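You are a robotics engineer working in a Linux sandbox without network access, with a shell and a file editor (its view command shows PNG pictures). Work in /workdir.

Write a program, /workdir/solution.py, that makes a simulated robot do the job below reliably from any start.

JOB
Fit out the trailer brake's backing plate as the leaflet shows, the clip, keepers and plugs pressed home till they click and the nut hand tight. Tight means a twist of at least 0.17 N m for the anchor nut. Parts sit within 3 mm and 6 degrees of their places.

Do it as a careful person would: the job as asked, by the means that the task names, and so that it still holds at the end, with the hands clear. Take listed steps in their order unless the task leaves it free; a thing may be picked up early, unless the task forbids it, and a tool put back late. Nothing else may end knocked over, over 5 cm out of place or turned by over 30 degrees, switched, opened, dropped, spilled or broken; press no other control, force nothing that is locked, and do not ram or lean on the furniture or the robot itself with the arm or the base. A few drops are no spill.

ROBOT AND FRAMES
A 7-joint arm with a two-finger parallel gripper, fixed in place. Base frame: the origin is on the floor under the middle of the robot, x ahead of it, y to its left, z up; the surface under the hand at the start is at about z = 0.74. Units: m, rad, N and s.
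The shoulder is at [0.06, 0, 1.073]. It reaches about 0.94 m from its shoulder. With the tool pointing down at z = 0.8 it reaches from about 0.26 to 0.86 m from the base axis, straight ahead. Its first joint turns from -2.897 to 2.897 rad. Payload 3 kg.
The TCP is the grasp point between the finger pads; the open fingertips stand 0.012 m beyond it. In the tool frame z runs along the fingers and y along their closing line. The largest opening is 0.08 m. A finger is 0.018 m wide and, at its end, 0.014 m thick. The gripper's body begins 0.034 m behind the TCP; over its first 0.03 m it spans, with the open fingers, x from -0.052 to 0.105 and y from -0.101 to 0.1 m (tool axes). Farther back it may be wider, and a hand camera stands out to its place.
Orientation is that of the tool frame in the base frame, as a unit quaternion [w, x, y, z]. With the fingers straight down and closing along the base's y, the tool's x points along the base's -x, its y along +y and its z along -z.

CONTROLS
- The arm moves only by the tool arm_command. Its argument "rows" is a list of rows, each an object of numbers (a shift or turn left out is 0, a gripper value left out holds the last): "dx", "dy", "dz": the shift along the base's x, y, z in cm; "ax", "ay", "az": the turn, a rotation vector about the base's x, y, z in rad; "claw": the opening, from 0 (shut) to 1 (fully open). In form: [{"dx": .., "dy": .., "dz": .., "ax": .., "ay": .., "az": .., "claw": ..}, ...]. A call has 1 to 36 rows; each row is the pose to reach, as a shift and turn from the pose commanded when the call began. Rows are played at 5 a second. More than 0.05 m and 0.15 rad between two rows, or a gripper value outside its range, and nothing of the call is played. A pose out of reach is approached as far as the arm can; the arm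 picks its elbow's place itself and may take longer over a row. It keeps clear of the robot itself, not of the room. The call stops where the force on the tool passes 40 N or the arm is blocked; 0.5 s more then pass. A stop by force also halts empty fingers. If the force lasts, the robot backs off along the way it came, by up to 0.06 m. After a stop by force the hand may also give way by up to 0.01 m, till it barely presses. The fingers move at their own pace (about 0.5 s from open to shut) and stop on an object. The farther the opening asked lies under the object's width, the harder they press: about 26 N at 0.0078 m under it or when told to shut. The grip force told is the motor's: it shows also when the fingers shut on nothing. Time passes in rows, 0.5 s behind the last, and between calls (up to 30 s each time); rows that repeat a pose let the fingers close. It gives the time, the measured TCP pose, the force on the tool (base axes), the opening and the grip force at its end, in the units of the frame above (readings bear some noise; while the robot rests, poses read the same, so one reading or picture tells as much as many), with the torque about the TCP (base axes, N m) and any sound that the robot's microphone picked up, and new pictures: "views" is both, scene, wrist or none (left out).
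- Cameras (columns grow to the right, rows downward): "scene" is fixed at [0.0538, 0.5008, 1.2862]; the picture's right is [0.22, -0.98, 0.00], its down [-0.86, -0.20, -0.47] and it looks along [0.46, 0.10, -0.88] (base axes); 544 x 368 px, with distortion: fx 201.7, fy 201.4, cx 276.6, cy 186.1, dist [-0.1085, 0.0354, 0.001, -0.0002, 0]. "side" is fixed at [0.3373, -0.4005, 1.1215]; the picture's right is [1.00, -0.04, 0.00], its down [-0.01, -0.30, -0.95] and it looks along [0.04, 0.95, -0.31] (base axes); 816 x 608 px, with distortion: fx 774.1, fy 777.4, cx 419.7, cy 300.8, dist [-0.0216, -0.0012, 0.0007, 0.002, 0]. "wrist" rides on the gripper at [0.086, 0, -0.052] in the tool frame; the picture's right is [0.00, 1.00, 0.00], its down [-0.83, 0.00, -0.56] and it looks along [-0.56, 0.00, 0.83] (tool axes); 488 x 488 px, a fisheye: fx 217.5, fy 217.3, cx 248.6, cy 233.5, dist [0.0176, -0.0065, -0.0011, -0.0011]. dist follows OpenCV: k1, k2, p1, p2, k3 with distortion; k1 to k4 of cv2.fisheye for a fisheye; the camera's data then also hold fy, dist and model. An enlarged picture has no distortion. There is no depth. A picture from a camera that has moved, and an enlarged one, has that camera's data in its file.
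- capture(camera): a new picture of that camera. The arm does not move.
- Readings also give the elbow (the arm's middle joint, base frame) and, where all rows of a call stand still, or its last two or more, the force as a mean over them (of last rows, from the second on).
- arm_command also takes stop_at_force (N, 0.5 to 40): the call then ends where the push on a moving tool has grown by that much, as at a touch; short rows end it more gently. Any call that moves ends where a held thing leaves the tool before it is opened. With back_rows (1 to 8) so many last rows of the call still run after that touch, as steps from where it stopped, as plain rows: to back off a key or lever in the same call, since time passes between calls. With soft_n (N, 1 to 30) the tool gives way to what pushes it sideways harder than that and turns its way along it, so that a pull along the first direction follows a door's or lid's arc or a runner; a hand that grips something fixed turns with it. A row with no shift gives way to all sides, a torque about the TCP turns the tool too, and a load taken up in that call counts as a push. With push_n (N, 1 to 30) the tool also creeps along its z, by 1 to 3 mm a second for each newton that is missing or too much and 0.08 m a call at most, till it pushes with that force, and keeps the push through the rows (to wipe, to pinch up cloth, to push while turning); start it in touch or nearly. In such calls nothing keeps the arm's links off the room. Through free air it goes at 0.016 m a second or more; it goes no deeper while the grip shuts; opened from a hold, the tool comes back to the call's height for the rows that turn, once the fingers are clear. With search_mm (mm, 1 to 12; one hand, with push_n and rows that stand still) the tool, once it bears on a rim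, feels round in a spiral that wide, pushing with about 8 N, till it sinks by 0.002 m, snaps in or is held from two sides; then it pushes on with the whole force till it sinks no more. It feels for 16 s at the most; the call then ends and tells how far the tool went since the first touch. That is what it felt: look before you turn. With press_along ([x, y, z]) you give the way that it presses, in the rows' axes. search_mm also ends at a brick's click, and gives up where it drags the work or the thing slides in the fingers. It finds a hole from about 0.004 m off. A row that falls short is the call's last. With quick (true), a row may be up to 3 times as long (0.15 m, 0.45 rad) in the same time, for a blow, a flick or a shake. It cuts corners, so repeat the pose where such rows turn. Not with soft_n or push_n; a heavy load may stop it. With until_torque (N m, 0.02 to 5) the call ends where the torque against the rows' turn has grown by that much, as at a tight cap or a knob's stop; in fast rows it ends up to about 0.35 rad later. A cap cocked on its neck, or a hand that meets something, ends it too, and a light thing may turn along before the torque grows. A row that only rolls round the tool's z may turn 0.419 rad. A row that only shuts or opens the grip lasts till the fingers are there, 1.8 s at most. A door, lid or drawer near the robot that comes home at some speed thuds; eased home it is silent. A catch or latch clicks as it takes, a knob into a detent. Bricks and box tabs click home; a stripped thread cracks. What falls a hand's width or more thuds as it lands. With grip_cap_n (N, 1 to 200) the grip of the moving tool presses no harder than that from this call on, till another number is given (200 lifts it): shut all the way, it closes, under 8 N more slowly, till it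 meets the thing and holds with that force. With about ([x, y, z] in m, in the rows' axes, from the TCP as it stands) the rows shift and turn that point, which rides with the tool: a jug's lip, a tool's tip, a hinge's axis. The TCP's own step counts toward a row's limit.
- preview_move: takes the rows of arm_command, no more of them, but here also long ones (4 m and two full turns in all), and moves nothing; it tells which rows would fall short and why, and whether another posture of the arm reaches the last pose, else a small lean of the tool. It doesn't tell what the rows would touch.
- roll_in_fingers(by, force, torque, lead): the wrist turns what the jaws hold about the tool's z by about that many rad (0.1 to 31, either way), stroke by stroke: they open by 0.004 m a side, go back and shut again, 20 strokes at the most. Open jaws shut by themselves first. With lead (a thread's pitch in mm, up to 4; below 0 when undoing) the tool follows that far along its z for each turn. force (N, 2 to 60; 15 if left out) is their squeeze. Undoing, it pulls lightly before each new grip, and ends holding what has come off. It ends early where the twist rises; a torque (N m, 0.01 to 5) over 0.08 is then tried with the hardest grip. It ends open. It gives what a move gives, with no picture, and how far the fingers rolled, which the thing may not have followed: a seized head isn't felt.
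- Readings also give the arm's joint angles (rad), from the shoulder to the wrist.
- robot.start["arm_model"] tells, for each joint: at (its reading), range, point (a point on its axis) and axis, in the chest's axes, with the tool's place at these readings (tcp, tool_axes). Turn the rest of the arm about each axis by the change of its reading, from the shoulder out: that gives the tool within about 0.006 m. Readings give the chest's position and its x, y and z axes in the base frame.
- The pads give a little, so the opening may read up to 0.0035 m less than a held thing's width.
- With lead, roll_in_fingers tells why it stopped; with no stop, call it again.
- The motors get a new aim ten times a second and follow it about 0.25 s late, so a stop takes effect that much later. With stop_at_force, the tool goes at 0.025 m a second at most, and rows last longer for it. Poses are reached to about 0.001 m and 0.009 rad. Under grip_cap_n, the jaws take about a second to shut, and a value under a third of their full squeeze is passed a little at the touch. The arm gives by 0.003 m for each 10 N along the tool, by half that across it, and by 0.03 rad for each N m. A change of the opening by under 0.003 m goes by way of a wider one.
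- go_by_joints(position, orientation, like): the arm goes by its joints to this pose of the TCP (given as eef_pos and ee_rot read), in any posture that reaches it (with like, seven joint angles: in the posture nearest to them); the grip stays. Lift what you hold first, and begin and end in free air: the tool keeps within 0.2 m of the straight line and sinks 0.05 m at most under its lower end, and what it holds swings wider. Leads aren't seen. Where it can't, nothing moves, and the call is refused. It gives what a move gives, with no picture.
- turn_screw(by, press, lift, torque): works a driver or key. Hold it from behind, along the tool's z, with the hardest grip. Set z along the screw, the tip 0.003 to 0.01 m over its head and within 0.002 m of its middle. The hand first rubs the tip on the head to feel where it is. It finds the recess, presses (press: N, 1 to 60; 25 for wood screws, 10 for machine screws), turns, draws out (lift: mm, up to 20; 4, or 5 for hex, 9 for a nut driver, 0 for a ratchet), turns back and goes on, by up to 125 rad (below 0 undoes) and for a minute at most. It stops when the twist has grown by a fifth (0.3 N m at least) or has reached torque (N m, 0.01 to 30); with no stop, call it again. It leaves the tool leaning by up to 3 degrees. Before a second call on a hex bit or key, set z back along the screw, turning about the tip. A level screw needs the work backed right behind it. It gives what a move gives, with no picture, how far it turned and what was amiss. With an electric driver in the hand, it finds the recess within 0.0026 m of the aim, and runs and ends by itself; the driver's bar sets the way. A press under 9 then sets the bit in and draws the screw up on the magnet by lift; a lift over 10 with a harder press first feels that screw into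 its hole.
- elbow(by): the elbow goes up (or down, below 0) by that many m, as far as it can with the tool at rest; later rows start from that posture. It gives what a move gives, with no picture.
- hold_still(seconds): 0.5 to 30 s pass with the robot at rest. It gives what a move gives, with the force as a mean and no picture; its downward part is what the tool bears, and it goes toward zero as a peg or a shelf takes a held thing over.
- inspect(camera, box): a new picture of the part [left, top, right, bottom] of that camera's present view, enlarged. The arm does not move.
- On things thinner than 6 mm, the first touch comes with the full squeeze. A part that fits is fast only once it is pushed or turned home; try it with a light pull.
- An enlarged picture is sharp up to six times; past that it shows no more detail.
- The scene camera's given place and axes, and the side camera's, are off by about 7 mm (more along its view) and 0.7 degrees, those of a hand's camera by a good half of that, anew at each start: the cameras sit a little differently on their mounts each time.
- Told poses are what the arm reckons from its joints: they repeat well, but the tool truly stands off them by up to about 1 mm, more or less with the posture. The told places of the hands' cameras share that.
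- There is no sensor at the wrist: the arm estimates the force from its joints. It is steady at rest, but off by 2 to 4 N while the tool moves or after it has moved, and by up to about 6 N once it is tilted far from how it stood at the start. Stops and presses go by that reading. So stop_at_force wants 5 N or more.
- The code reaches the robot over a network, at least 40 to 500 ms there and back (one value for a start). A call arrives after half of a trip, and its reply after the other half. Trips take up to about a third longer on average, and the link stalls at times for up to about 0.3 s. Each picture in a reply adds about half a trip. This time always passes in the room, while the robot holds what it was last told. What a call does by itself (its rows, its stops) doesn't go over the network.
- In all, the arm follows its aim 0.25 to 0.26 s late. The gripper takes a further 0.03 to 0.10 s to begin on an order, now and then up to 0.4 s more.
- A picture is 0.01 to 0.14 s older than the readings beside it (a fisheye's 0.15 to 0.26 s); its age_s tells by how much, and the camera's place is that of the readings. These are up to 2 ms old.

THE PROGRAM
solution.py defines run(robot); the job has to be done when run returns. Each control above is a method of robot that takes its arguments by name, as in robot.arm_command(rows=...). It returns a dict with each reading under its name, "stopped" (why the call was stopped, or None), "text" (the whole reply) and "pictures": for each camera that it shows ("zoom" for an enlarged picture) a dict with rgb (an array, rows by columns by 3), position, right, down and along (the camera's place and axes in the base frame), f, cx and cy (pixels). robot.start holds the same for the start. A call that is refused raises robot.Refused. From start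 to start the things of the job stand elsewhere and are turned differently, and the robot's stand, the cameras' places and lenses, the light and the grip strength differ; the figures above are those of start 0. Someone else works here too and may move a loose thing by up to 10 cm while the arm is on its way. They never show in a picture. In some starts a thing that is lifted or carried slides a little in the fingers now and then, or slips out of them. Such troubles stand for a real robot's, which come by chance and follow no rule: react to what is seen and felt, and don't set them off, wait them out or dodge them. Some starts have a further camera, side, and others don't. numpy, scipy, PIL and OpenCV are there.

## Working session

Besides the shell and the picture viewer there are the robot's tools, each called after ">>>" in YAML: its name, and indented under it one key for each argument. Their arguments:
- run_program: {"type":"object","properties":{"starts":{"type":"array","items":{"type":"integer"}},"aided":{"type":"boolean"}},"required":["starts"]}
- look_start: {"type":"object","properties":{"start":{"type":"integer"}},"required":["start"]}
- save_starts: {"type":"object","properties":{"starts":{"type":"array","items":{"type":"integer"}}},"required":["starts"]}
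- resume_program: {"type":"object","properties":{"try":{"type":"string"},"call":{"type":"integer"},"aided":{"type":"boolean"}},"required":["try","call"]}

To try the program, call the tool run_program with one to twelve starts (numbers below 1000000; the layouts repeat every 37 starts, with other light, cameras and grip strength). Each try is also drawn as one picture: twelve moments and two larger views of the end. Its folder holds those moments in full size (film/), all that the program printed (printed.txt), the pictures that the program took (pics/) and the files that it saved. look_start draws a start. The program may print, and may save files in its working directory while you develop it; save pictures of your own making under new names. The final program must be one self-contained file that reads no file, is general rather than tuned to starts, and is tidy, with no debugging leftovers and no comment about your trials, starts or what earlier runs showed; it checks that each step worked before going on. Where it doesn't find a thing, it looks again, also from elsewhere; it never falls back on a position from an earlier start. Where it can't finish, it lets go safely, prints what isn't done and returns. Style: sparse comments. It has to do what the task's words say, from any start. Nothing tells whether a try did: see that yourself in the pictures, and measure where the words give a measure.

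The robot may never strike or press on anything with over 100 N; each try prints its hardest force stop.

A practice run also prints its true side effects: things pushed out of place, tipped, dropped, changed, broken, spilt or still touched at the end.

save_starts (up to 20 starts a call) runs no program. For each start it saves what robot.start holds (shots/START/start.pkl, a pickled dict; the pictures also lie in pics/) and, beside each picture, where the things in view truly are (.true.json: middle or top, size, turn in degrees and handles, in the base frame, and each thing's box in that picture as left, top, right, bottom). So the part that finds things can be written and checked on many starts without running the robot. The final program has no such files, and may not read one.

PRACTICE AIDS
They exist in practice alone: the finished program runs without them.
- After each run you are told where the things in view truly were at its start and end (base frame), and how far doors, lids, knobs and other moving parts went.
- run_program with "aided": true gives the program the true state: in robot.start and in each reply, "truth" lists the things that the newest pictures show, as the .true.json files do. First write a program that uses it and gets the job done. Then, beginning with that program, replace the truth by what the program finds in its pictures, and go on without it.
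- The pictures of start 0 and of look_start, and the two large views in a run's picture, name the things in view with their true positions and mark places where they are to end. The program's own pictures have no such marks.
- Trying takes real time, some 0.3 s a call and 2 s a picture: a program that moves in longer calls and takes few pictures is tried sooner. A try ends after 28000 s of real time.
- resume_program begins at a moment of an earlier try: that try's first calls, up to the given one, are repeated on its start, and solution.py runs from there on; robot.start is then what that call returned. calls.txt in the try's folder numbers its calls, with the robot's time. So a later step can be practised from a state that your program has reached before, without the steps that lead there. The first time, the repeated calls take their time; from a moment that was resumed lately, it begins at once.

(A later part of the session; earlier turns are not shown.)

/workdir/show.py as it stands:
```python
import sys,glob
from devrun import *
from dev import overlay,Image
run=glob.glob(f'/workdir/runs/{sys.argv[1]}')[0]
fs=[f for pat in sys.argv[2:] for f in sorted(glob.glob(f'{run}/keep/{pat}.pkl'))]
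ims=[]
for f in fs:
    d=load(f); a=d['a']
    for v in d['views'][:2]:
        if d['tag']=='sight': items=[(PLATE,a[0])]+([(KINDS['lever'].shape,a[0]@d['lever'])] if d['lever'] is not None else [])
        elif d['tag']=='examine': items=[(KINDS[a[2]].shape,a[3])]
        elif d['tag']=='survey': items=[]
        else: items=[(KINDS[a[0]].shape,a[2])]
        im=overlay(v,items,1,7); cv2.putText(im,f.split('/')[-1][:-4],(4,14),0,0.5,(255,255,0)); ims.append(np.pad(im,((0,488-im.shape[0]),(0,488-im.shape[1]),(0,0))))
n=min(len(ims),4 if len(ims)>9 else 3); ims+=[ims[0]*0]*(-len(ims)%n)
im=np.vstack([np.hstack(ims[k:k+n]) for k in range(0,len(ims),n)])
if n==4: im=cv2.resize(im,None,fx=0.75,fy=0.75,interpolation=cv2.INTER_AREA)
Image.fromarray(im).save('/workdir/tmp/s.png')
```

```bash
cd /workdir && rm -f tmp/s.png; ls runs/012_start3/keep | tail -32 | tr '\n' ' '; OMP_NUM_THREADS=1 python3 show.py 012_start3 '04[23]*inhand' '04[23]*sight'; grep -h "in hand" runs/012_start{0,3,19}/log.txt | awk '{gsub(/[\[\]]/,""); m=sqrt($6*$6+$7*$7+$8*$8); r=sqrt($9*$9+$10*$10+$11*$11); if(m>1.8||r>50) print}'; grep -h "inserted\|pressed" runs/012_start{0,3,19}/log.txt | sed 's/stopped in row [0-9]*: the force[^[]*/F /' | cut -c1-110 | grep "F \|pressed"
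```

```text
0362_check.pkl 0368_examine.pkl 0371_pregrasp.pkl 0376_inhand.pkl 0378_inhand.pkl 0379_sight.pkl 0386_check.pkl 0392_examine.pkl 0395_pregrasp.pkl 0400_inhand.pkl 0402_inhand.pkl 0403_sight.pkl 0414_examine.pkl 0417_pregrasp.pkl 0422_inhand.pkl 0424_inhand.pkl 0425_sight.pkl 0434_inhand.pkl 0436_inhand.pkl 0437_sight.pkl 0452_examine.pkl 0455_pregrasp.pkl 0460_inhand.pkl 0462_inhand.pkl 0463_sight.pkl 0470_check.pkl 0476_examine.pkl 0479_pregrasp.pkl 0484_inhand.pkl 0486_inhand.pkl 0487_sight.pkl 0497_check.pkl   83   145 in hand 0.59 -0.4 0.0 4.0 0.1 136.0 -0.0 21.10
  85   147 in hand 0.59 -1.5 0.2 1.5 0.2 -24.9 -0.0 21.10
 186   339 in hand 0.58 0.1 -0.1 0.8 -0.2 122.7 0.1 16.60
 277   496 in hand 0.52 -0.3 -0.8 1.7 2.8 -5.7 4.8 8.00
 558   974 in hand 0.57 -2.7 -0.1 2.4 -0.1 134.2 0.0 16.60
 642  1124 in hand 0.55 0.3 -0.2 1.4 -0.1 118.6 -0.2 21.40
  66   102 in hand 0.68 -2.3 0.2 1.8 -0.4 -5.6 -0.0 20.90
  68   106 in hand 0.63 -1.8 0.3 1.1 0.1 -7.1 0.0 20.90
  75   114 in hand 0.60 1.2 -0.2 -1.8 0.0 -167.3 0.0 20.90
 422   699 in hand 0.60 2.3 0.4 -2.2 0.1 125.3 -0.0 21.30
 434   715 in hand 0.58 2.3 0.3 -2.5 -0.1 283.9 0.0 21.30
  85   152 in hand 0.63 -2.3 -0.1 1.3 0.0 -9.6 0.0 21.30
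 130   227 in hand 0.37 -2.2 -0.1 2.0 0.0 -298.0 0.0 17.40
 132   230 in hand 0.27 2.3 -0.1 -2.0 -0.1 290.3 -0.0 17.40
 208   384 inserted [0.1 0.3 0.2 -4.1 -0.5 -1.0] F [1.7 -2.3 2.0]
 369   654 inserted [-0.7 0.3 7.7 -5.7 -0.6 1.9] F [-1.0 -1.2 1.0]
 370   656 inserted [-0.6 0.4 4.6 0.9 2.3 -4.3] F [-0.9 -1.6 1.5]
 371   659 pressed 24 [-0.3 0.3 0.2 4.8 1.6 5.9] None [-5.6 -5.2 13.0] True
 422   758 inserted [-0.3 0.4 5.4 2.9 -1.1 -1.8] F [1.3 -1.4 2.8]
 423   761 pressed 24 [-0.2 0.7 -0.4 -0.7 -3.7 -0.0] None [-2.2 -4.7 16.2] True
 444   799 inserted [-0.3 0.2 0.6 -1.2 2.7 -5.1] F [0.2 -1.2 0.8]
 566   991 inserted [2.0 -0.7 9.1 -2.3 1.3 2.8] F [2.6 -4.2 1.1]
 608  1067 inserted [-0.3 -0.0 0.8 0.4 2.3 5.2] F [-0.7 -1.2 2.4]
 664  1166 inserted [-0.3 0.3 8.9 -1.3 -1.8 -5.1] F [-0.3 -1.7 1.3]
  52    82 inserted [-0.3 0.3 0.3 -3.4 1.0 4.3] F [-0.7 -1.9 -2.6]
  71   110 inserted [0.2 -0.1 40.3 -0.6 -1.8 -2.6] F [0.3 -2.4 0.5]
  72   111 inserted [0.7 0.0 39.3 -0.6 -1.8 -2.6] F [-2.1 -2.8 0.6]
  82   124 inserted [0.2 0.4 40.7 4.0 2.0 -5.0] F [0.3 -0.4 0.5]
 106   161 inserted [0.5 -0.1 0.5 -2.6 2.4 0.1] F [1.1 -3.3 -0.6]
 152   236 inserted [0.0 0.2 0.8 -3.3 3.4 -4.3] F [-0.5 -2.4 -0.5]
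 173   267 inserted [-0.4 -0.4 37.3 -1.6 -1.2 -4.9] F [-1.7 -0.6 -5.2]
 174   270 inserted [-0.5 -0.2 13.0 -1.6 -1.2 -7.6] F [-2.5 -2.3 -2.1]
 235   401 inserted [0.1 -0.5 5.8 1.3 4.7 -1.6] F [-1.4 -2.8 0.4]
 236   403 inserted [0.2 -0.1 4.3 -3.9 -0.3 -1.6] F [-1.3 -0.7 0.3]
 237   406 pressed 24 [0.1 -0.4 -0.0 2.6 -7.9 6.6] None [-5.7 -3.3 15.3] True
 261   445 inserted [0.4 -0.2 6.4 0.6 -2.6 -0.5] F [-0.9 -2.2 0.7]
 262   447 inserted [0.4 -0.3 4.4 0.6 -2.6 -0.5] F [0.0 -0.8 -0.7]
 263   450 pressed 24 [0.4 -0.1 0.5 0.8 1.9 -2.3] None [-2.9 -2.2 18.0] True
 287   490 inserted [0.1 -0.4 0.5 -1.4 1.3 0.8] F [-1.1 -1.0 0.9]
 311   526 inserted [-0.1 1.0 0.6 -3.6 -4.0 -5.4] F [-1.1 -1.8 1.0]
 359   601 inserted [0.1 -0.6 0.6 1.3 1.7 6.2] F [-1.0 -3.2 1.2]
 406   672 inserted [0.2 0.5 -0.0 -0.8 1.0 -0.4] F [0.8 -3.2 1.1]
 429   708 inserted [-1.0 0.2 10.1 4.4 3.9 -2.1] F [-1.4 -1.9 1.0]
 430   710 inserted [0.8 0.2 8.5 0.4 -0.4 3.6] F [0.1 -2.9 1.7]
 431   711 inserted [0.5 -0.3 7.6 0.4 -0.4 3.6] F [-0.1 -3.0 1.9]
 441   723 inserted [0.5 -0.0 9.4 -4.6 -2.7 -0.3] F [-1.8 -1.2 1.2]
 442   726 inserted [0.7 -0.5 8.6 7.8 -2.9 0.4] F [0.3 -3.6 1.2]
 444   736 inserted [0.0 0.0 1.3 2.0 -1.5 -3.0] F [-0.5 -3.7 1.6]
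 491   808 inserted [-0.2 0.2 8.2 -0.5 -1.7 2.1] F [-0.6 -3.4 1.5]
 203   359 inserted [0.4 0.0 5.3 -1.7 -6.1 -4.4] F [2.2 -0.7 0.2]
 204   362 pressed 24 [0.5 -0.1 0.3 -2.3 0.2 1.5] None [-2.3 -2.2 13.2] True
 225   396 inserted [-0.3 0.1 5.2 -1.7 3.2 1.4] F [0.8 0.0 -1.2]
 226   400 pressed 24 [-0.1 0.4 0.4 -2.8 -1.3 -7.2] None [-7.5 -0.9 14.3] True
 268   466 inserted [-0.8 0.4 22.5 3.7 -1.8 -2.2] F [-3.5 2.0 0.8]
 415   708 inserted [0.2 -0.1 8.5 1.1 -4.2 1.5] F [-0.6 0.9 -0.8]
```

```bash
cd /workdir && ls && wc -l src/*.py
```

```text
__pycache__
all.txt
ba.py
base.py
data0.pkl
dev.py
devrun.py
ed.py
fitbig.py
fitplate.py
fitplate2.py
fitplate3.py
fitsmall.py
lst.py
mont.py
pfit.py
pics
runs
shots
show.py
solution.py
src
start0
t1.py
t10.py
t11.py
t12.py
t13.py
t14.py
t15.py
t2.py
t3.py
t4.py
t5.py
t6.py
t7.py
t8.py
t9.py
tcal.py
tmp
x0.npy
x0b.npy
   394 src/a_geo.py
   169 src/b_models.py
   185 src/c_arm.py
   497 src/d_see.py
   328 src/e_plan.py
   532 src/f_job.py
  2105 total
```

```bash
cd /workdir && cat src/f_job.py
```

```text
# ---------------------------------------------------------------- the job

class Step:
    """A part's place on the plate or the lever, and the heights above it (mm) at which it meets its pins."""

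    def __init__(self, name, at, height, entries, fastening=None):
        self.kind, self.fastening, self.on_lever = KINDS[name], fastening, at == POST
        self.place = pose(np.r_[at, height] * MM, rot(np.pi / 2 * Y) if name == "adjuster" else None)
        self.entries = np.array(entries) * MM


STEPS = ([Step("lever", (0, 0), 0, (24.1, 14)), Step("green spring", POST, 14.1, (43,)),
          Step("magnet", POST, 30.2, (30.8,)), Step("clip", POST, 47.8, (10,), "press"),
          Step("brown shoe", (0, 0), 0, (39.7, 11.7)), Step("grey shoe", (0, 0), 0, (39.7, 11.7))]
         + [Step("plug", at, 10.25, (7.1,), "press") for at in SOCKETS] + [Step("adjuster", CRADLE, 18, (13.4, 6.7))]
         + [Step("seat", at, 24.6, (36.3,)) for at in HOLD_PINS]
         + [Step("red spring", at, 38.8, (30.2,)) for at in HOLD_PINS]
         + [Step("keeper", at, 55.6, (8,), "press") for at in HOLD_PINS]
         + [Step("washer", STUD, 23.8, (19.6,)), Step("nut", STUD, 31.2, (16.6,), "screw")])

PLATE_LEVEL = 0.74 + TABLE_TO_PLATE
STANDOFF = 0.045
TOUCH = 7
NUT_LEAD, NUT_TORQUE = 1.4, 0.32


class Stuck(Exception):
    """The job can't go on."""


class Job:
    def __init__(self, robot):
        self.robot, self.arm = robot, Arm(robot)
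        self.bench = self.planner = None
        self.held = self.hold = self.width = None
        self.lever = np.eye(4)
        self.surveys, self.mislaid = 0, False

    # ------------------------------------------------------------ getting about

    def outline(self):
        """Points on the hand and on what it holds."""
        hand = hand_points(FULLY_OPEN, 0.04, 0)[0]
        return hand if self.held is None else np.vstack([hand, apply(self.hold, self.held.kind.sparse)])

    def travel(self, T, claw=None):
        """Goes to T over the top of everything. True if the arm got there."""
        arm, points, obstacles = self.arm, self.outline(), Obstacles(self.bench, self.held)
        if self.held is None:
            arm.raise_elbow()

        def lowest(P):
            return P[2, 3] + (points @ P[2, :3]).min() - self.bench.plate[2, 3]

        def raised(P, level):
            return arm.within_reach(shifted(P, (level - lowest(P)) * Z)) if lowest(P) < level else P

        for level in np.arange(0.075, 0.34, 0.025):
            corners = [raised(arm.aim, level), raised(T, level)]
            way = arm.route(corners, 0.025, 0.15)
            way = way[next(k for k, P in enumerate(way) if P is corners[0]):]
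            if all(lowest(P) > 0.06 and obstacles.depth(P, points, 3) < -0.005 for P in way):
                break
        corners = [P for P in corners if P is not arm.aim and P is not T]
        if arm.go(*corners, T, rest=1, claw=claw):
            return True
        log("travel failed", arm.stopped)  # dev
        if "left the tool" not in str(arm.stopped):
            self.planner.failed.append(T)
        return False

    def slide(self, T, zones=(0,), force=TOUCH):
        """Goes straight to T till something is touched, slowly at these distances from T."""
        start = self.arm.aim
        way = difference(start, T)
        left, poses = norm(way[:3]), []
        while left > 0:
            left = max(0, left - (1 * MM if any(-3 * MM < left - zone < 4.5 * MM for zone in zones) else 3.5 * MM))
            poses.append(nudged(T, way * left / norm(way[:3])))
        return self.arm.play(poses, touching=True, stop_at_force=force)

    def back_out(self, distance=STANDOFF):
        self.arm.go(*(shifted(self.arm.aim, d * way_out(self.arm.aim)) for d in (min(0.01, distance / 2), distance)),
                    step=0.012, rest=1)

    # ------------------------------------------------------------ looking

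    def find_plate(self):
        arm = self.arm
        for toward, out in ((0.65, 0.5), (0.3, 0.55), (1.0, 0.55), (0.65, 0.62), (-0.2, 0.5), (1.5, 0.5)):
            arm.go(pose(arm.shoulder * [1, 1, 0] + out * heading(toward) + 1.08 * Z,
                        attitude(toward, 0.3 * heading(toward + np.pi / 2))), rest=1)
            found = blue_centre(arm.picture(), PLATE_LEVEL - 3 * MM)
            if found is None:
                continue
            plate = pose(np.r_[found[0][:2], PLATE_LEVEL], rot((found[1] - np.pi / 2) * Z))
            views = []
            for yaw, tilt, distance, slant in ((-1.5, 0, 0.27, 0.35), (-0.6, 0.3, 0.25, 0.1), (0.4, 0, 0.26, 0.45),
                                               (1.4, -0.25, 0.3, 0.55), (2.2, 0.2, 0.26, 0.15), (3.1, 0, 0.27, 0.35)):
                T = viewpoint(plate[:3, 3], distance, slant, bearing(plate[:3, 3] - arm.shoulder) + yaw, tilt)
                arm.go(arm.within_reach(T), rest=1)
                views.append(arm.picture(apply(plate, [0.135 * heading(a) for a in np.arange(8) * np.pi / 4])))
            stages = ([(PLATE_CENTRE, r) for r in (30, 16, 8, 4)] + [(PLATE_ROUGHLY, r) for r in (8, 5, 3)]
                      + [(PLATE, r) for r in (5, 4, 3, 2, 2)])
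            plate, mount_error = fit_plate_and_mount(views, plate, np.eye(4), stages)
            if np.mean([support(view, PLATE, plate)[0] for view in views]) > 0.5:
                arm.mount_error, arm.white = mount_error, plate_grey(views, plate)
                return plate, views
        raise Stuck("the backing plate was not found")

    def sweep(self, plate, along, across):
        """Pictures of the whole bench from a row of places."""
        arm, views = self.arm, []
        for u in along + np.linspace(-0.37, 0.43, 5):
            options = [viewpoint(apply(plate, [u, across, TABLE]), 0.35, slant, bearing(-plate[:3, 0]), tilt)
                       for slant, tilt in ((0.1, 0.25), (0.2, 0.1), (0.3, 0), (0.45, -0.15), (0, 0.4), (-0.2, 0.5))]
            T = next((T for T in options if arm.reaches(T, 0.01)), arm.within_reach(options[0]))
            if self.bench:
                self.travel(T, FULLY_OPEN)
            else:
                arm.go(T, rest=1)
            views.append(arm.picture())
            for vs in ((-0.25, 0.04), (0.0, 0.29)):
                views.append(arm.picture(apply(plate, [(u + du, v, TABLE) for du in (-0.12, 0.12) for v in vs])))
        return views

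    def get_bearings(self):
        plate, close = self.find_plate()
        views = self.sweep(plate, 0, 0)
        plate, self.arm.mount_error = fit_plate_and_mount(close + [v for v in views[3:12] if v.dist is None], plate,
                                                          self.arm.mount_error, [(PLATE, r) for r in (3, 2, 2)])
        for view in views:
            view.cam = view.told @ self.arm.mount_error
        self.bench = Bench(plate)
        self.planner = Planner(self.arm, self.bench)
        leaflet = find_leaflet(self.bench, views)
        if leaflet is not None:
            self.bench.add_leaflet(leaflet)
        take_stock(self.bench, views)
        log("plate", plate[:3, 3] / MM, difference(self.arm.mount_error, np.eye(4)) / MM, leaflet is not None)  # dev
        log_stock(self.bench)  # dev

    def search_plate(self, kind):
        """Looks for a part that has fallen among the fitted ones."""
        arm, bench, views = self.arm, self.bench, []
        rim = apply(bench.plate, [PLATE_RADIUS * heading(a) + 0.02 * Z for a in np.arange(8) * np.pi / 4])
        for turn in (-2.1, 0, 2.1):
            over = apply(bench.plate, 0.045 * heading(turn + self.surveys))
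            options = [viewpoint(over, 0.27, 0, bearing(over - arm.shoulder) + yaw, tilt)
                       for tilt in (0.3, 0.2, 0.45) for yaw in (0, 3.1, 1.5, -1.5)]
            if self.travel(next((T for T in options if arm.reaches(T, 0.01)), arm.within_reach(options[0])), FULLY_OPEN):
                views.append(arm.picture(rim))
        keep("plate", views, self, kind.name)  # dev
        part = find_on_plate(bench, views, kind)
        if part:
            bench.parts.append(part)

    def survey(self, kind):
        """Takes stock anew, and searches the plate as well if a part of this kind is missing."""
        self.surveys, self.mislaid = self.surveys + 1, False
        along, across = ((0.07, 0.04), (0, 0), (-0.07, -0.08))[self.surveys % 3]
        views = self.sweep(self.bench.plate, along, across)
        keep("survey", views, self)  # dev
        take_stock(self.bench, views)
        if self.bench.missing(kind):
            self.search_plate(kind)
        log_stock(self.bench)  # dev

    def viewpoints(self, part):
        """Two tool poses from which a part shows well, from different sides."""
        arm, kind, centre = self.arm, part.kind, part.centre
        obstacles, hand = Obstacles(self.bench), self.outline()
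        others = Obstacles(self.bench, part)
        marks = apply(part.T, kind.sparse[::12]) + 3 * MM * Z
        usual = 0.55 - 2 * kind.radius
        options = []
        for yaw, slant, tilt, farther in itertools.product(np.radians(np.arange(0, 360, 20)), (0, 0.25, -0.3),
                                                           (0, -0.25, -0.5, 0.25), (1, 1.35)):
            distance = farther * (0.17 + 0.8 * kind.radius)
            T = viewpoint(centre, distance, usual + slant, yaw, tilt)
            if -0.1 < usual + slant + tilt < 0.85 - kind.radius / distance and arm.reaches(T, 0.012):
                eye = arm.camera(T)[:3, 3]
                sight = self.bench.local(marks[:, None] + np.linspace(0.02, 0.6, 40)[:, None] * (eye - marks)[:, None])
                blocked = (others.heights[cells(sight)] > sight[..., 2]).any(1).mean()
                sway, roll = arm.posture(T)[2:]
                options.append((2 * blocked + 0.5 * abs(tilt) + abs(slant) + farther + 0.2 * abs(sway), roll,
                                unit(eye - centre), T))
        chosen, roll, first = [], arm.roll, None
        for _ in range(2):
            options.sort(key=lambda o: o[0] + 0.07 * abs(o[1] - roll) + (
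                0 if first is None else 3 * max(0, 1.3 * usual - angle_between(o[2], first))))
            for _, roll, first, T in options:
                if obstacles.depth(T, hand, 3) < -0.008:
                    chosen.append(T)
                    break
        return chosen

    def picture_of(self, part, margin):
        view = self.arm.picture(apply(part.T, part.kind.sparse), margin)
        view.blockers = self.bench.blockers(part.centre, part)
        return view

    def examine(self, part):
        """Looks closely at a part and corrects its kind and pose. Gives the pictures, or None if it isn't there."""
        views = [self.picture_of(part, 0.016) for T in self.viewpoints(part) if self.travel(T, FULLY_OPEN)]
        self.bench.parts.remove(part)
        names = next(names for names in RIVALS if part.kind.name in names)
        kinds = [KINDS[name] for name in names if KINDS[name] is part.kind or KINDS[name].count > sum(
            p.kind.name == name and (p.fitted or p.confirmed) for p in self.bench.parts)]
        if not views:
            return None
        results = [recognise(self.bench, views, kind, part.centre, 0.008, fine=True) for kind in kinds]
        found = max(results, key=lambda found: found.quality + 0.02 * (found.kind is part.kind))
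        keep("examine", views, self, part.kind.name, part.T, found.kind.name, found.T)  # dev
        log("examine", part.kind.name, [(r.kind.name, round(r.quality, 2)) for r in results], "moved",  # dev
            (found.centre - part.centre) / MM, "tilt", tilt_of(found.T), "gap", self.bench.gap(found.kind, found.T) / MM)  # dev
        if found.quality < self.bench.convincing(found):
            return None
        part.kind, part.T, part.quality, part.confirmed = found.kind, found.T, found.quality, True
        self.bench.parts.append(part)
        return views

    def find(self, kind):
        """A loose part of this kind and close pictures of it."""
        bench = self.bench
        for look in range(4):
            if look or self.mislaid:
                self.survey(kind)
            loose = [p for p in bench.parts if p.kind is kind and not p.fitted]
            loose.sort(key=lambda p: norm(p.centre - self.arm.shoulder) + 0.2 * p.tries - 0.5 * bench.on_plate(p.centre))
            for part in loose:
                views = self.examine(part)
                if not views:
                    break
                if part.kind is kind:
                    return part, views
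        raise Stuck(f"no {kind.name} was found")

    # ------------------------------------------------------------ taking up and setting down

    def take(self, part, views, reach):
        """Grasps and lifts a part. True if it is in the hand."""
        arm, kind = self.arm, part.kind
        T = part.T @ reach.before
        if not self.travel(shifted(T, STANDOFF * way_out(T)), reach.opening):
            self.planner.failed.append(T)
            return False
        view = self.picture_of(part, 0.008)
        fit = polish([view], kind, part.T, [0.002] * 3 + [0.0005] * 3, 0.4 * kind.scale)
        quality = Judge(self.bench, view, kind, part.centre, 0).rate(fit)
        astray = norm(np.cross(fit[:3, 3] - part.T[:3, 3], unit(part.centre - view.cam[:3, 3])))
        keep("pregrasp", [view], self, kind.name, part.T, fit)  # dev
        log("pregrasp", round(quality, 2), "shift", (fit[:3, 3] - part.T[:3, 3]) / MM, "astray", astray / MM,  # dev
            "tool tilt", tilt_of(T @ FLIPPED), "hold", inv(reach.after)[:3, 3] / MM, "open", reach.opening / MM)  # dev
        if quality < 0.7 * CONVINCING or astray > 2 * MM:
            return False
        part.T = polish(views + [view, view], kind, part.T, [0.001] * 3 + [0.0005] * 3, 0.4 * kind.scale)
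        T = part.T @ reach.before
        arm.go(shifted(T, 0.028 * way_out(T)), step=0.01)
        arm.aim = arm.at
        self.slide(T)
        miss = difference(arm.at, T)
        if norm(miss[:3]) < 2.5 * MM:
            if arm.stopped:
                arm.go(shifted(arm.at, 0.6 * MM * way_out(T)))
            arm.grip(0)
            log("gripped", miss / MM, arm.opening / MM, reach.width / MM, arm.force)  # dev
            if -4.5 * MM < arm.opening - reach.width < 2.5 * MM:
                self.held, self.width, self.hold = part, reach.width, inv(reach.after)
                arm.play([shifted(arm.aim, up * MM * Z) for up in (2, 6, 11, 18, 28, 40, 52, 60, 62, 62)])
                return self.look_in_hand() is not None
            arm.grip(reach.opening)
        log("take failed", miss / MM, arm.stopped)  # dev
        self.planner.failed.append(T)
        self.back_out()
        return False

    def still_held(self):
        arm = self.arm
        if self.held and (arm.squeeze < 5 or "left the tool" in str(arm.stopped)):
            arm.wait(1.0)
        if self.held and arm.opening < max(self.width - 12 * MM, 1.5 * MM):
            log("lost", self.held.kind.name, self.bench.local(arm.at[:3, 3]) / MM)  # dev
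            self.bench.parts.remove(self.held)
            self.held, self.mislaid = None, True
        return self.held is not None

    def look_in_hand(self, also=()):
        """Measures how the part sits in the fingers. Gives the picture, or None if the part is gone."""
        if not self.still_held():
            return None
        arm, part, kind = self.arm, self.held, self.held.kind
        view = arm.picture(np.vstack([apply(arm.at @ self.hold, kind.sparse), *also]), 0.009)
        view.hand = hand_shape(self.width + 1.5 * MM), view.tool
        part.T, quality = find_in_hand(self.bench, view, kind, self.hold)
        keep("in hand", [view], self, kind.name, view.tool @ self.hold, part.T)  # dev
        log("in hand", round(quality, 2), difference(inv(view.tool) @ part.T, self.hold) / MM, arm.opening / MM)  # dev
        self.hold = inv(view.tool) @ part.T
        return view

    def let_go(self, opening):
        part, self.held = self.held, None
        part.T = self.arm.at @ self.hold
        self.arm.grip(opening)
        self.back_out()
        return part

    def set_down(self):
        """Sets the held part down on a free spot, as near upright as the grasp allows."""
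        part, planner = self.held, self.planner
        obstacles = Obstacles(self.bench, part)
        for _ in range(3):
            spots = planner.free_spots(obstacles, part.kind, part.centre)
            _, T, opening = planner.laying(obstacles, spots, part.kind, inv(self.hold), self.width)
            if T is None:
                break
            log("set down", self.bench.local(T[:3, 3]) / MM, "tool", tilt_of(T @ FLIPPED), "part", tilt_of(T @ self.hold))  # dev
            arrived = self.travel(shifted(T, 0.025 * Z))
            if not self.still_held():
                return
            if arrived:
                self.arm.aim = self.arm.at
                self.slide(shifted(T, -0.7 * MM * Z), (1.5 * MM,))
                log("  down", difference(self.arm.at, T) / MM, self.arm.stopped)  # dev
                if self.arm.at[2, 3] < T[2, 3] + 4 * MM:
                    self.let_go(opening)
                    rest = at_rest(part.kind, part.T)
                    part.T, part.confirmed = shifted(rest, -self.bench.gap(part.kind, rest) * Z), False
                    return
            planner.failed.append(T)
        raise Stuck(f"the {part.kind.name} could not be set down")

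    # ------------------------------------------------------------ fitting

    def goal(self, step, plate=None):
        plate = self.bench.plate if plate is None else plate
        return plate @ (self.lever if step.on_lever else np.eye(4)) @ step.place

    def sight_goal(self, step, views):
        """The step's place as these pictures show it."""
        lever = KINDS["lever"]
        fitted = [p for p in self.bench.parts if p.fitted or p is self.held]
        for view in views:
            view.blockers = [(p.kind.shape, p.T) for p in fitted]
        plate = self.bench.plate
        sigma = [1 * MM] * 3 + [0.002, 0.002, 0.003]
        plate = refine(views[:1], PLATE, plate, (4, 3, 2), sigma)
        plate = refine(views, PLATE, plate, (6, 4, 3), sigma, self.bench.plate)
        if step.on_lever:
            for view in views:
                view.blockers = [(p.kind.shape, p.T) for p in fitted if p.kind is not lever] + [(PLATE_FITTINGS, plate)]
            sigma = [0.5 * MM, 0.5 * MM, 0.02 * MM, 0.0002, 0.0002, 0.008]
            self.lever = inv(plate) @ refine(views, lever.shape, plate @ self.lever, (8, 5, 3, 3), sigma)
        keep("sight", views, self, plate)  # dev
        log("sight", difference(plate, self.bench.plate) / MM,  # dev
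            *(["post", apply(self.lever, np.r_[POST, 0] * MM) / MM] if step.on_lever else []))  # dev
        return self.goal(step, plate)

    def plan_placing(self, step):
        """The tool's pose for letting go in the step's place, the opening, and how far the part then drops."""
        part, goal = self.held, self.goal(step)
        obstacles = self.planner.around_goal(part, goal)
        for early in (0, 1 * MM, 2.5 * MM):
            _, T, opening = self.planner.placing(obstacles, part.kind, shifted(goal, early * Z), inv(self.hold), self.width)
            if T is not None:
                return shifted(T, -early * Z), opening, early
        return None

    def lower(self, step, T, early):
        """Slides the held part down over its pins. True if it got far enough for what follows."""
        arm, entry = self.arm, step.entries[0]
        enough = {"press": entry - 1.5 * MM, "screw": entry - 2.5 * MM, None: early + 2.5 * MM}[step.fastening]
        before = np.inf
        for force in (TOUCH, 11, 11, 11):
            arm.aim = arm.at
            self.slide(shifted(T, (early or -1 * MM) * Z), np.r_[step.entries + 1 * MM - early, 1 * MM], force)
            short = arm.at[2, 3] - T[2, 3]
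            log("inserted", difference(arm.at, T) / MM, arm.stopped, arm.force)  # dev
            if short < enough or short > before - 1.5 * MM or not self.still_held():
                break
            before = short
        return short < enough

    def feel_for_hole(self, T):
        """Rubs the held part round on its pin till it sinks. Gives T, shifted to where it did."""
        arm = self.arm
        arm.play([arm.aim] * 2, touching=True, push_n=8, search_mm=4, press_along=[0, 0, -1])
        arm.aim = arm.at
        log("felt", difference(arm.at, T) / MM, arm.stopped, arm.force)  # dev
        return shifted(T, (arm.at[:3, 3] - T[:3, 3]) * [1, 1, 0])

    def press_home(self, T):
        """Pushes the held part down till it clicks."""
        arm = self.arm
        for depth, force in ((6 * MM, 24), (10 * MM, 34)):
            if not arm.clicked:
                self.slide(shifted(T, -depth * Z), np.arange(4) * 0.005, force)
                log("pressed", force, difference(arm.at, T) / MM, arm.stopped, arm.force, arm.clicked)  # dev
                arm.go(arm.at)
        return arm.clicked

    def insert(self, step):
        """Brings the held part into its place. Gives the tool's pose for that place and the opening, or None."""
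        arm, entry = self.arm, step.entries[0]
        for attempt in range(4):
            plan = self.plan_placing(step)
            if plan is None:
                return None
            T, opening, early = plan
            hover = shifted(T, (entry + 7 * MM) * Z)
            if attempt and norm(difference(hover, arm.aim)) < 0.1:
                arrived = arm.go(hover, step=0.01, rest=1)
            else:
                arrived = self.travel(hover)
            before = self.hold
            close = self.look_in_hand([self.goal(step)[:3, 3] + entry * Z] * step.kind.round)
            if close is None:
                return None
            if not arrived:
                self.planner.failed.append(T)
            if not arrived or norm(difference(self.hold, before) * [1, 1, 1, 0.03, 0.03, 0.03]) > 3 * MM:
                continue
            wide = arm.picture()
            wide.hand = close.hand
            T = matched(step.kind, self.sight_goal(step, [wide, close]), T @ self.hold) @ inv(self.hold)
            arm.home_in(shifted(T, (entry + 3 * MM) * Z))
            log("aligned", difference(arm.at, shifted(T, (entry + 3 * MM) * Z)) / MM, "early", early)  # dev
            if not self.still_held():
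                return None
            arm.clicked = False
            down = self.lower(step, T, early)
            if not down and attempt and self.still_held():
                T = self.feel_for_hole(T)
                down = self.lower(step, T, early)
            if down and (step.fastening != "press" or self.press_home(T)):
                return (T, opening) if self.still_held() else None
            if not self.still_held():
                return None
            self.slide(shifted(arm.at, (T[2, 3] + entry + 7 * MM - arm.at[2, 3]) * Z), (), 14)
            if down and arm.stopped and arm.at[2, 3] < T[2, 3] + 1.5 * MM:
                return T, opening
        return None

    def screw_down(self, T):
        """Turns the nut down till it is tight."""
        arm = self.arm
        for _ in range(3):
            arm.read(self.robot.roll_in_fingers(by=25, lead=NUT_LEAD, torque=NUT_TORQUE))
            arm.aim = arm.at
            log("rolled", difference(arm.at, T) / MM, arm.stopped)  # dev
            if "torque asked" in str(arm.stopped):
                return True
            if arm.at[2, 3] < T[2, 3] - 3 * MM:
                break
        return False

    def seen_in_place(self, part, step):
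        """Whether a picture shows the part that was let go in its place."""
        kind, goal = part.kind, self.goal(step)
        part.T = matched(kind, goal, part.T)
        view = self.picture_of(part, 0.012)
        judge, sharp = Judge(self.bench, view, kind, part.centre, 0), 0.4 * kind.scale
        fits = [polish([view], kind, part.T @ spun(spin), [1 * MM] * 3 + [0.01, 0.01, 0.01 + 0.1 * kind.round], sharp)
                for spin in ((0, 0.26, 0.52, 0.78) if kind.name == "nut" else (0,))]
        fit = max(fits, key=judge.rate)
        edges = support(view.facing(part.centre, 1.3 * kind.radius, sharp), kind.shape, fit)[0]
        keep("check", [view], self, kind.name, part.T, fit)  # dev
        log("check", round(judge.rate(fit), 2), round(edges, 2), difference(fit, part.T) / MM)  # dev
        return judge.rate(fit) + edges > 0.68 and sits_at(kind, goal, fit)

    def attempt(self, step, part, views):
        """Takes a part, and fits it or sets it down more handily. True once it is fitted."""
        if step.fastening is None and sits_at(step.kind, self.goal(step), part.T):
            return True
        reach = self.planner.direct(part, self.goal(step))
        direct = reach is not None
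        reach = reach or self.planner.indirect(part)
        if reach is None or not self.take(part, views, reach):
            log("no take", reach is not None)  # dev
            part.tries += 1
            return False
        seated = self.insert(step) if direct else None
        if seated is None:
            if self.still_held():
                self.set_down()
            return False
        T, opening = seated
        tight = step.fastening != "screw" or self.screw_down(T)
        self.let_go(max(opening, self.arm.opening))
        if not tight:
            raise Stuck("the nut did not come tight")
        in_place = step.fastening == "press" or self.seen_in_place(part, step)
        if step.fastening == "screw" and not in_place:
            if not any(self.travel(view, FULLY_OPEN) and self.seen_in_place(part, step) for view in self.viewpoints(part)):
                raise Stuck("the nut is tight, but was not seen on its seat")
            return True
        return in_place

    def fit(self, step):
        for _ in range(14):
            part, views = self.find(step.kind)
            if self.attempt(step, part, views):
                part.T, part.fitted = matched(step.kind, self.goal(step), part.T), True
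                self.bench.build_on(self.bench.local(apply(part.T, step.kind.cloud)))
                return
        raise Stuck(f"the {step.kind.name} could not be fitted")

    def withdraw(self):
        """Sets down what is held and takes the hand clear."""
        arm = self.arm
        if self.still_held():
            self.set_down()
        if self.bench:
            over = apply(self.bench.plate, [0, -0.16, 0.26])
            self.travel(pose(over, attitude(yaw_and_lean(arm.aim[:3, :3])[0])), FULLY_OPEN)


def run(robot):
    job, left = Job(robot), list(STEPS)
    try:
        job.get_bearings()
        while left:
            job.fit(left[0])
            left.pop(0)
    except (Stuck, robot.Refused) as trouble:
        print(f"Stopped: {trouble}. Not done: {', '.join(step.kind.name for step in left)}.")
    try:
        job.withdraw()
    except (Stuck, robot.Refused) as trouble:
        print(f"The hand is not clear: {trouble}.")
```

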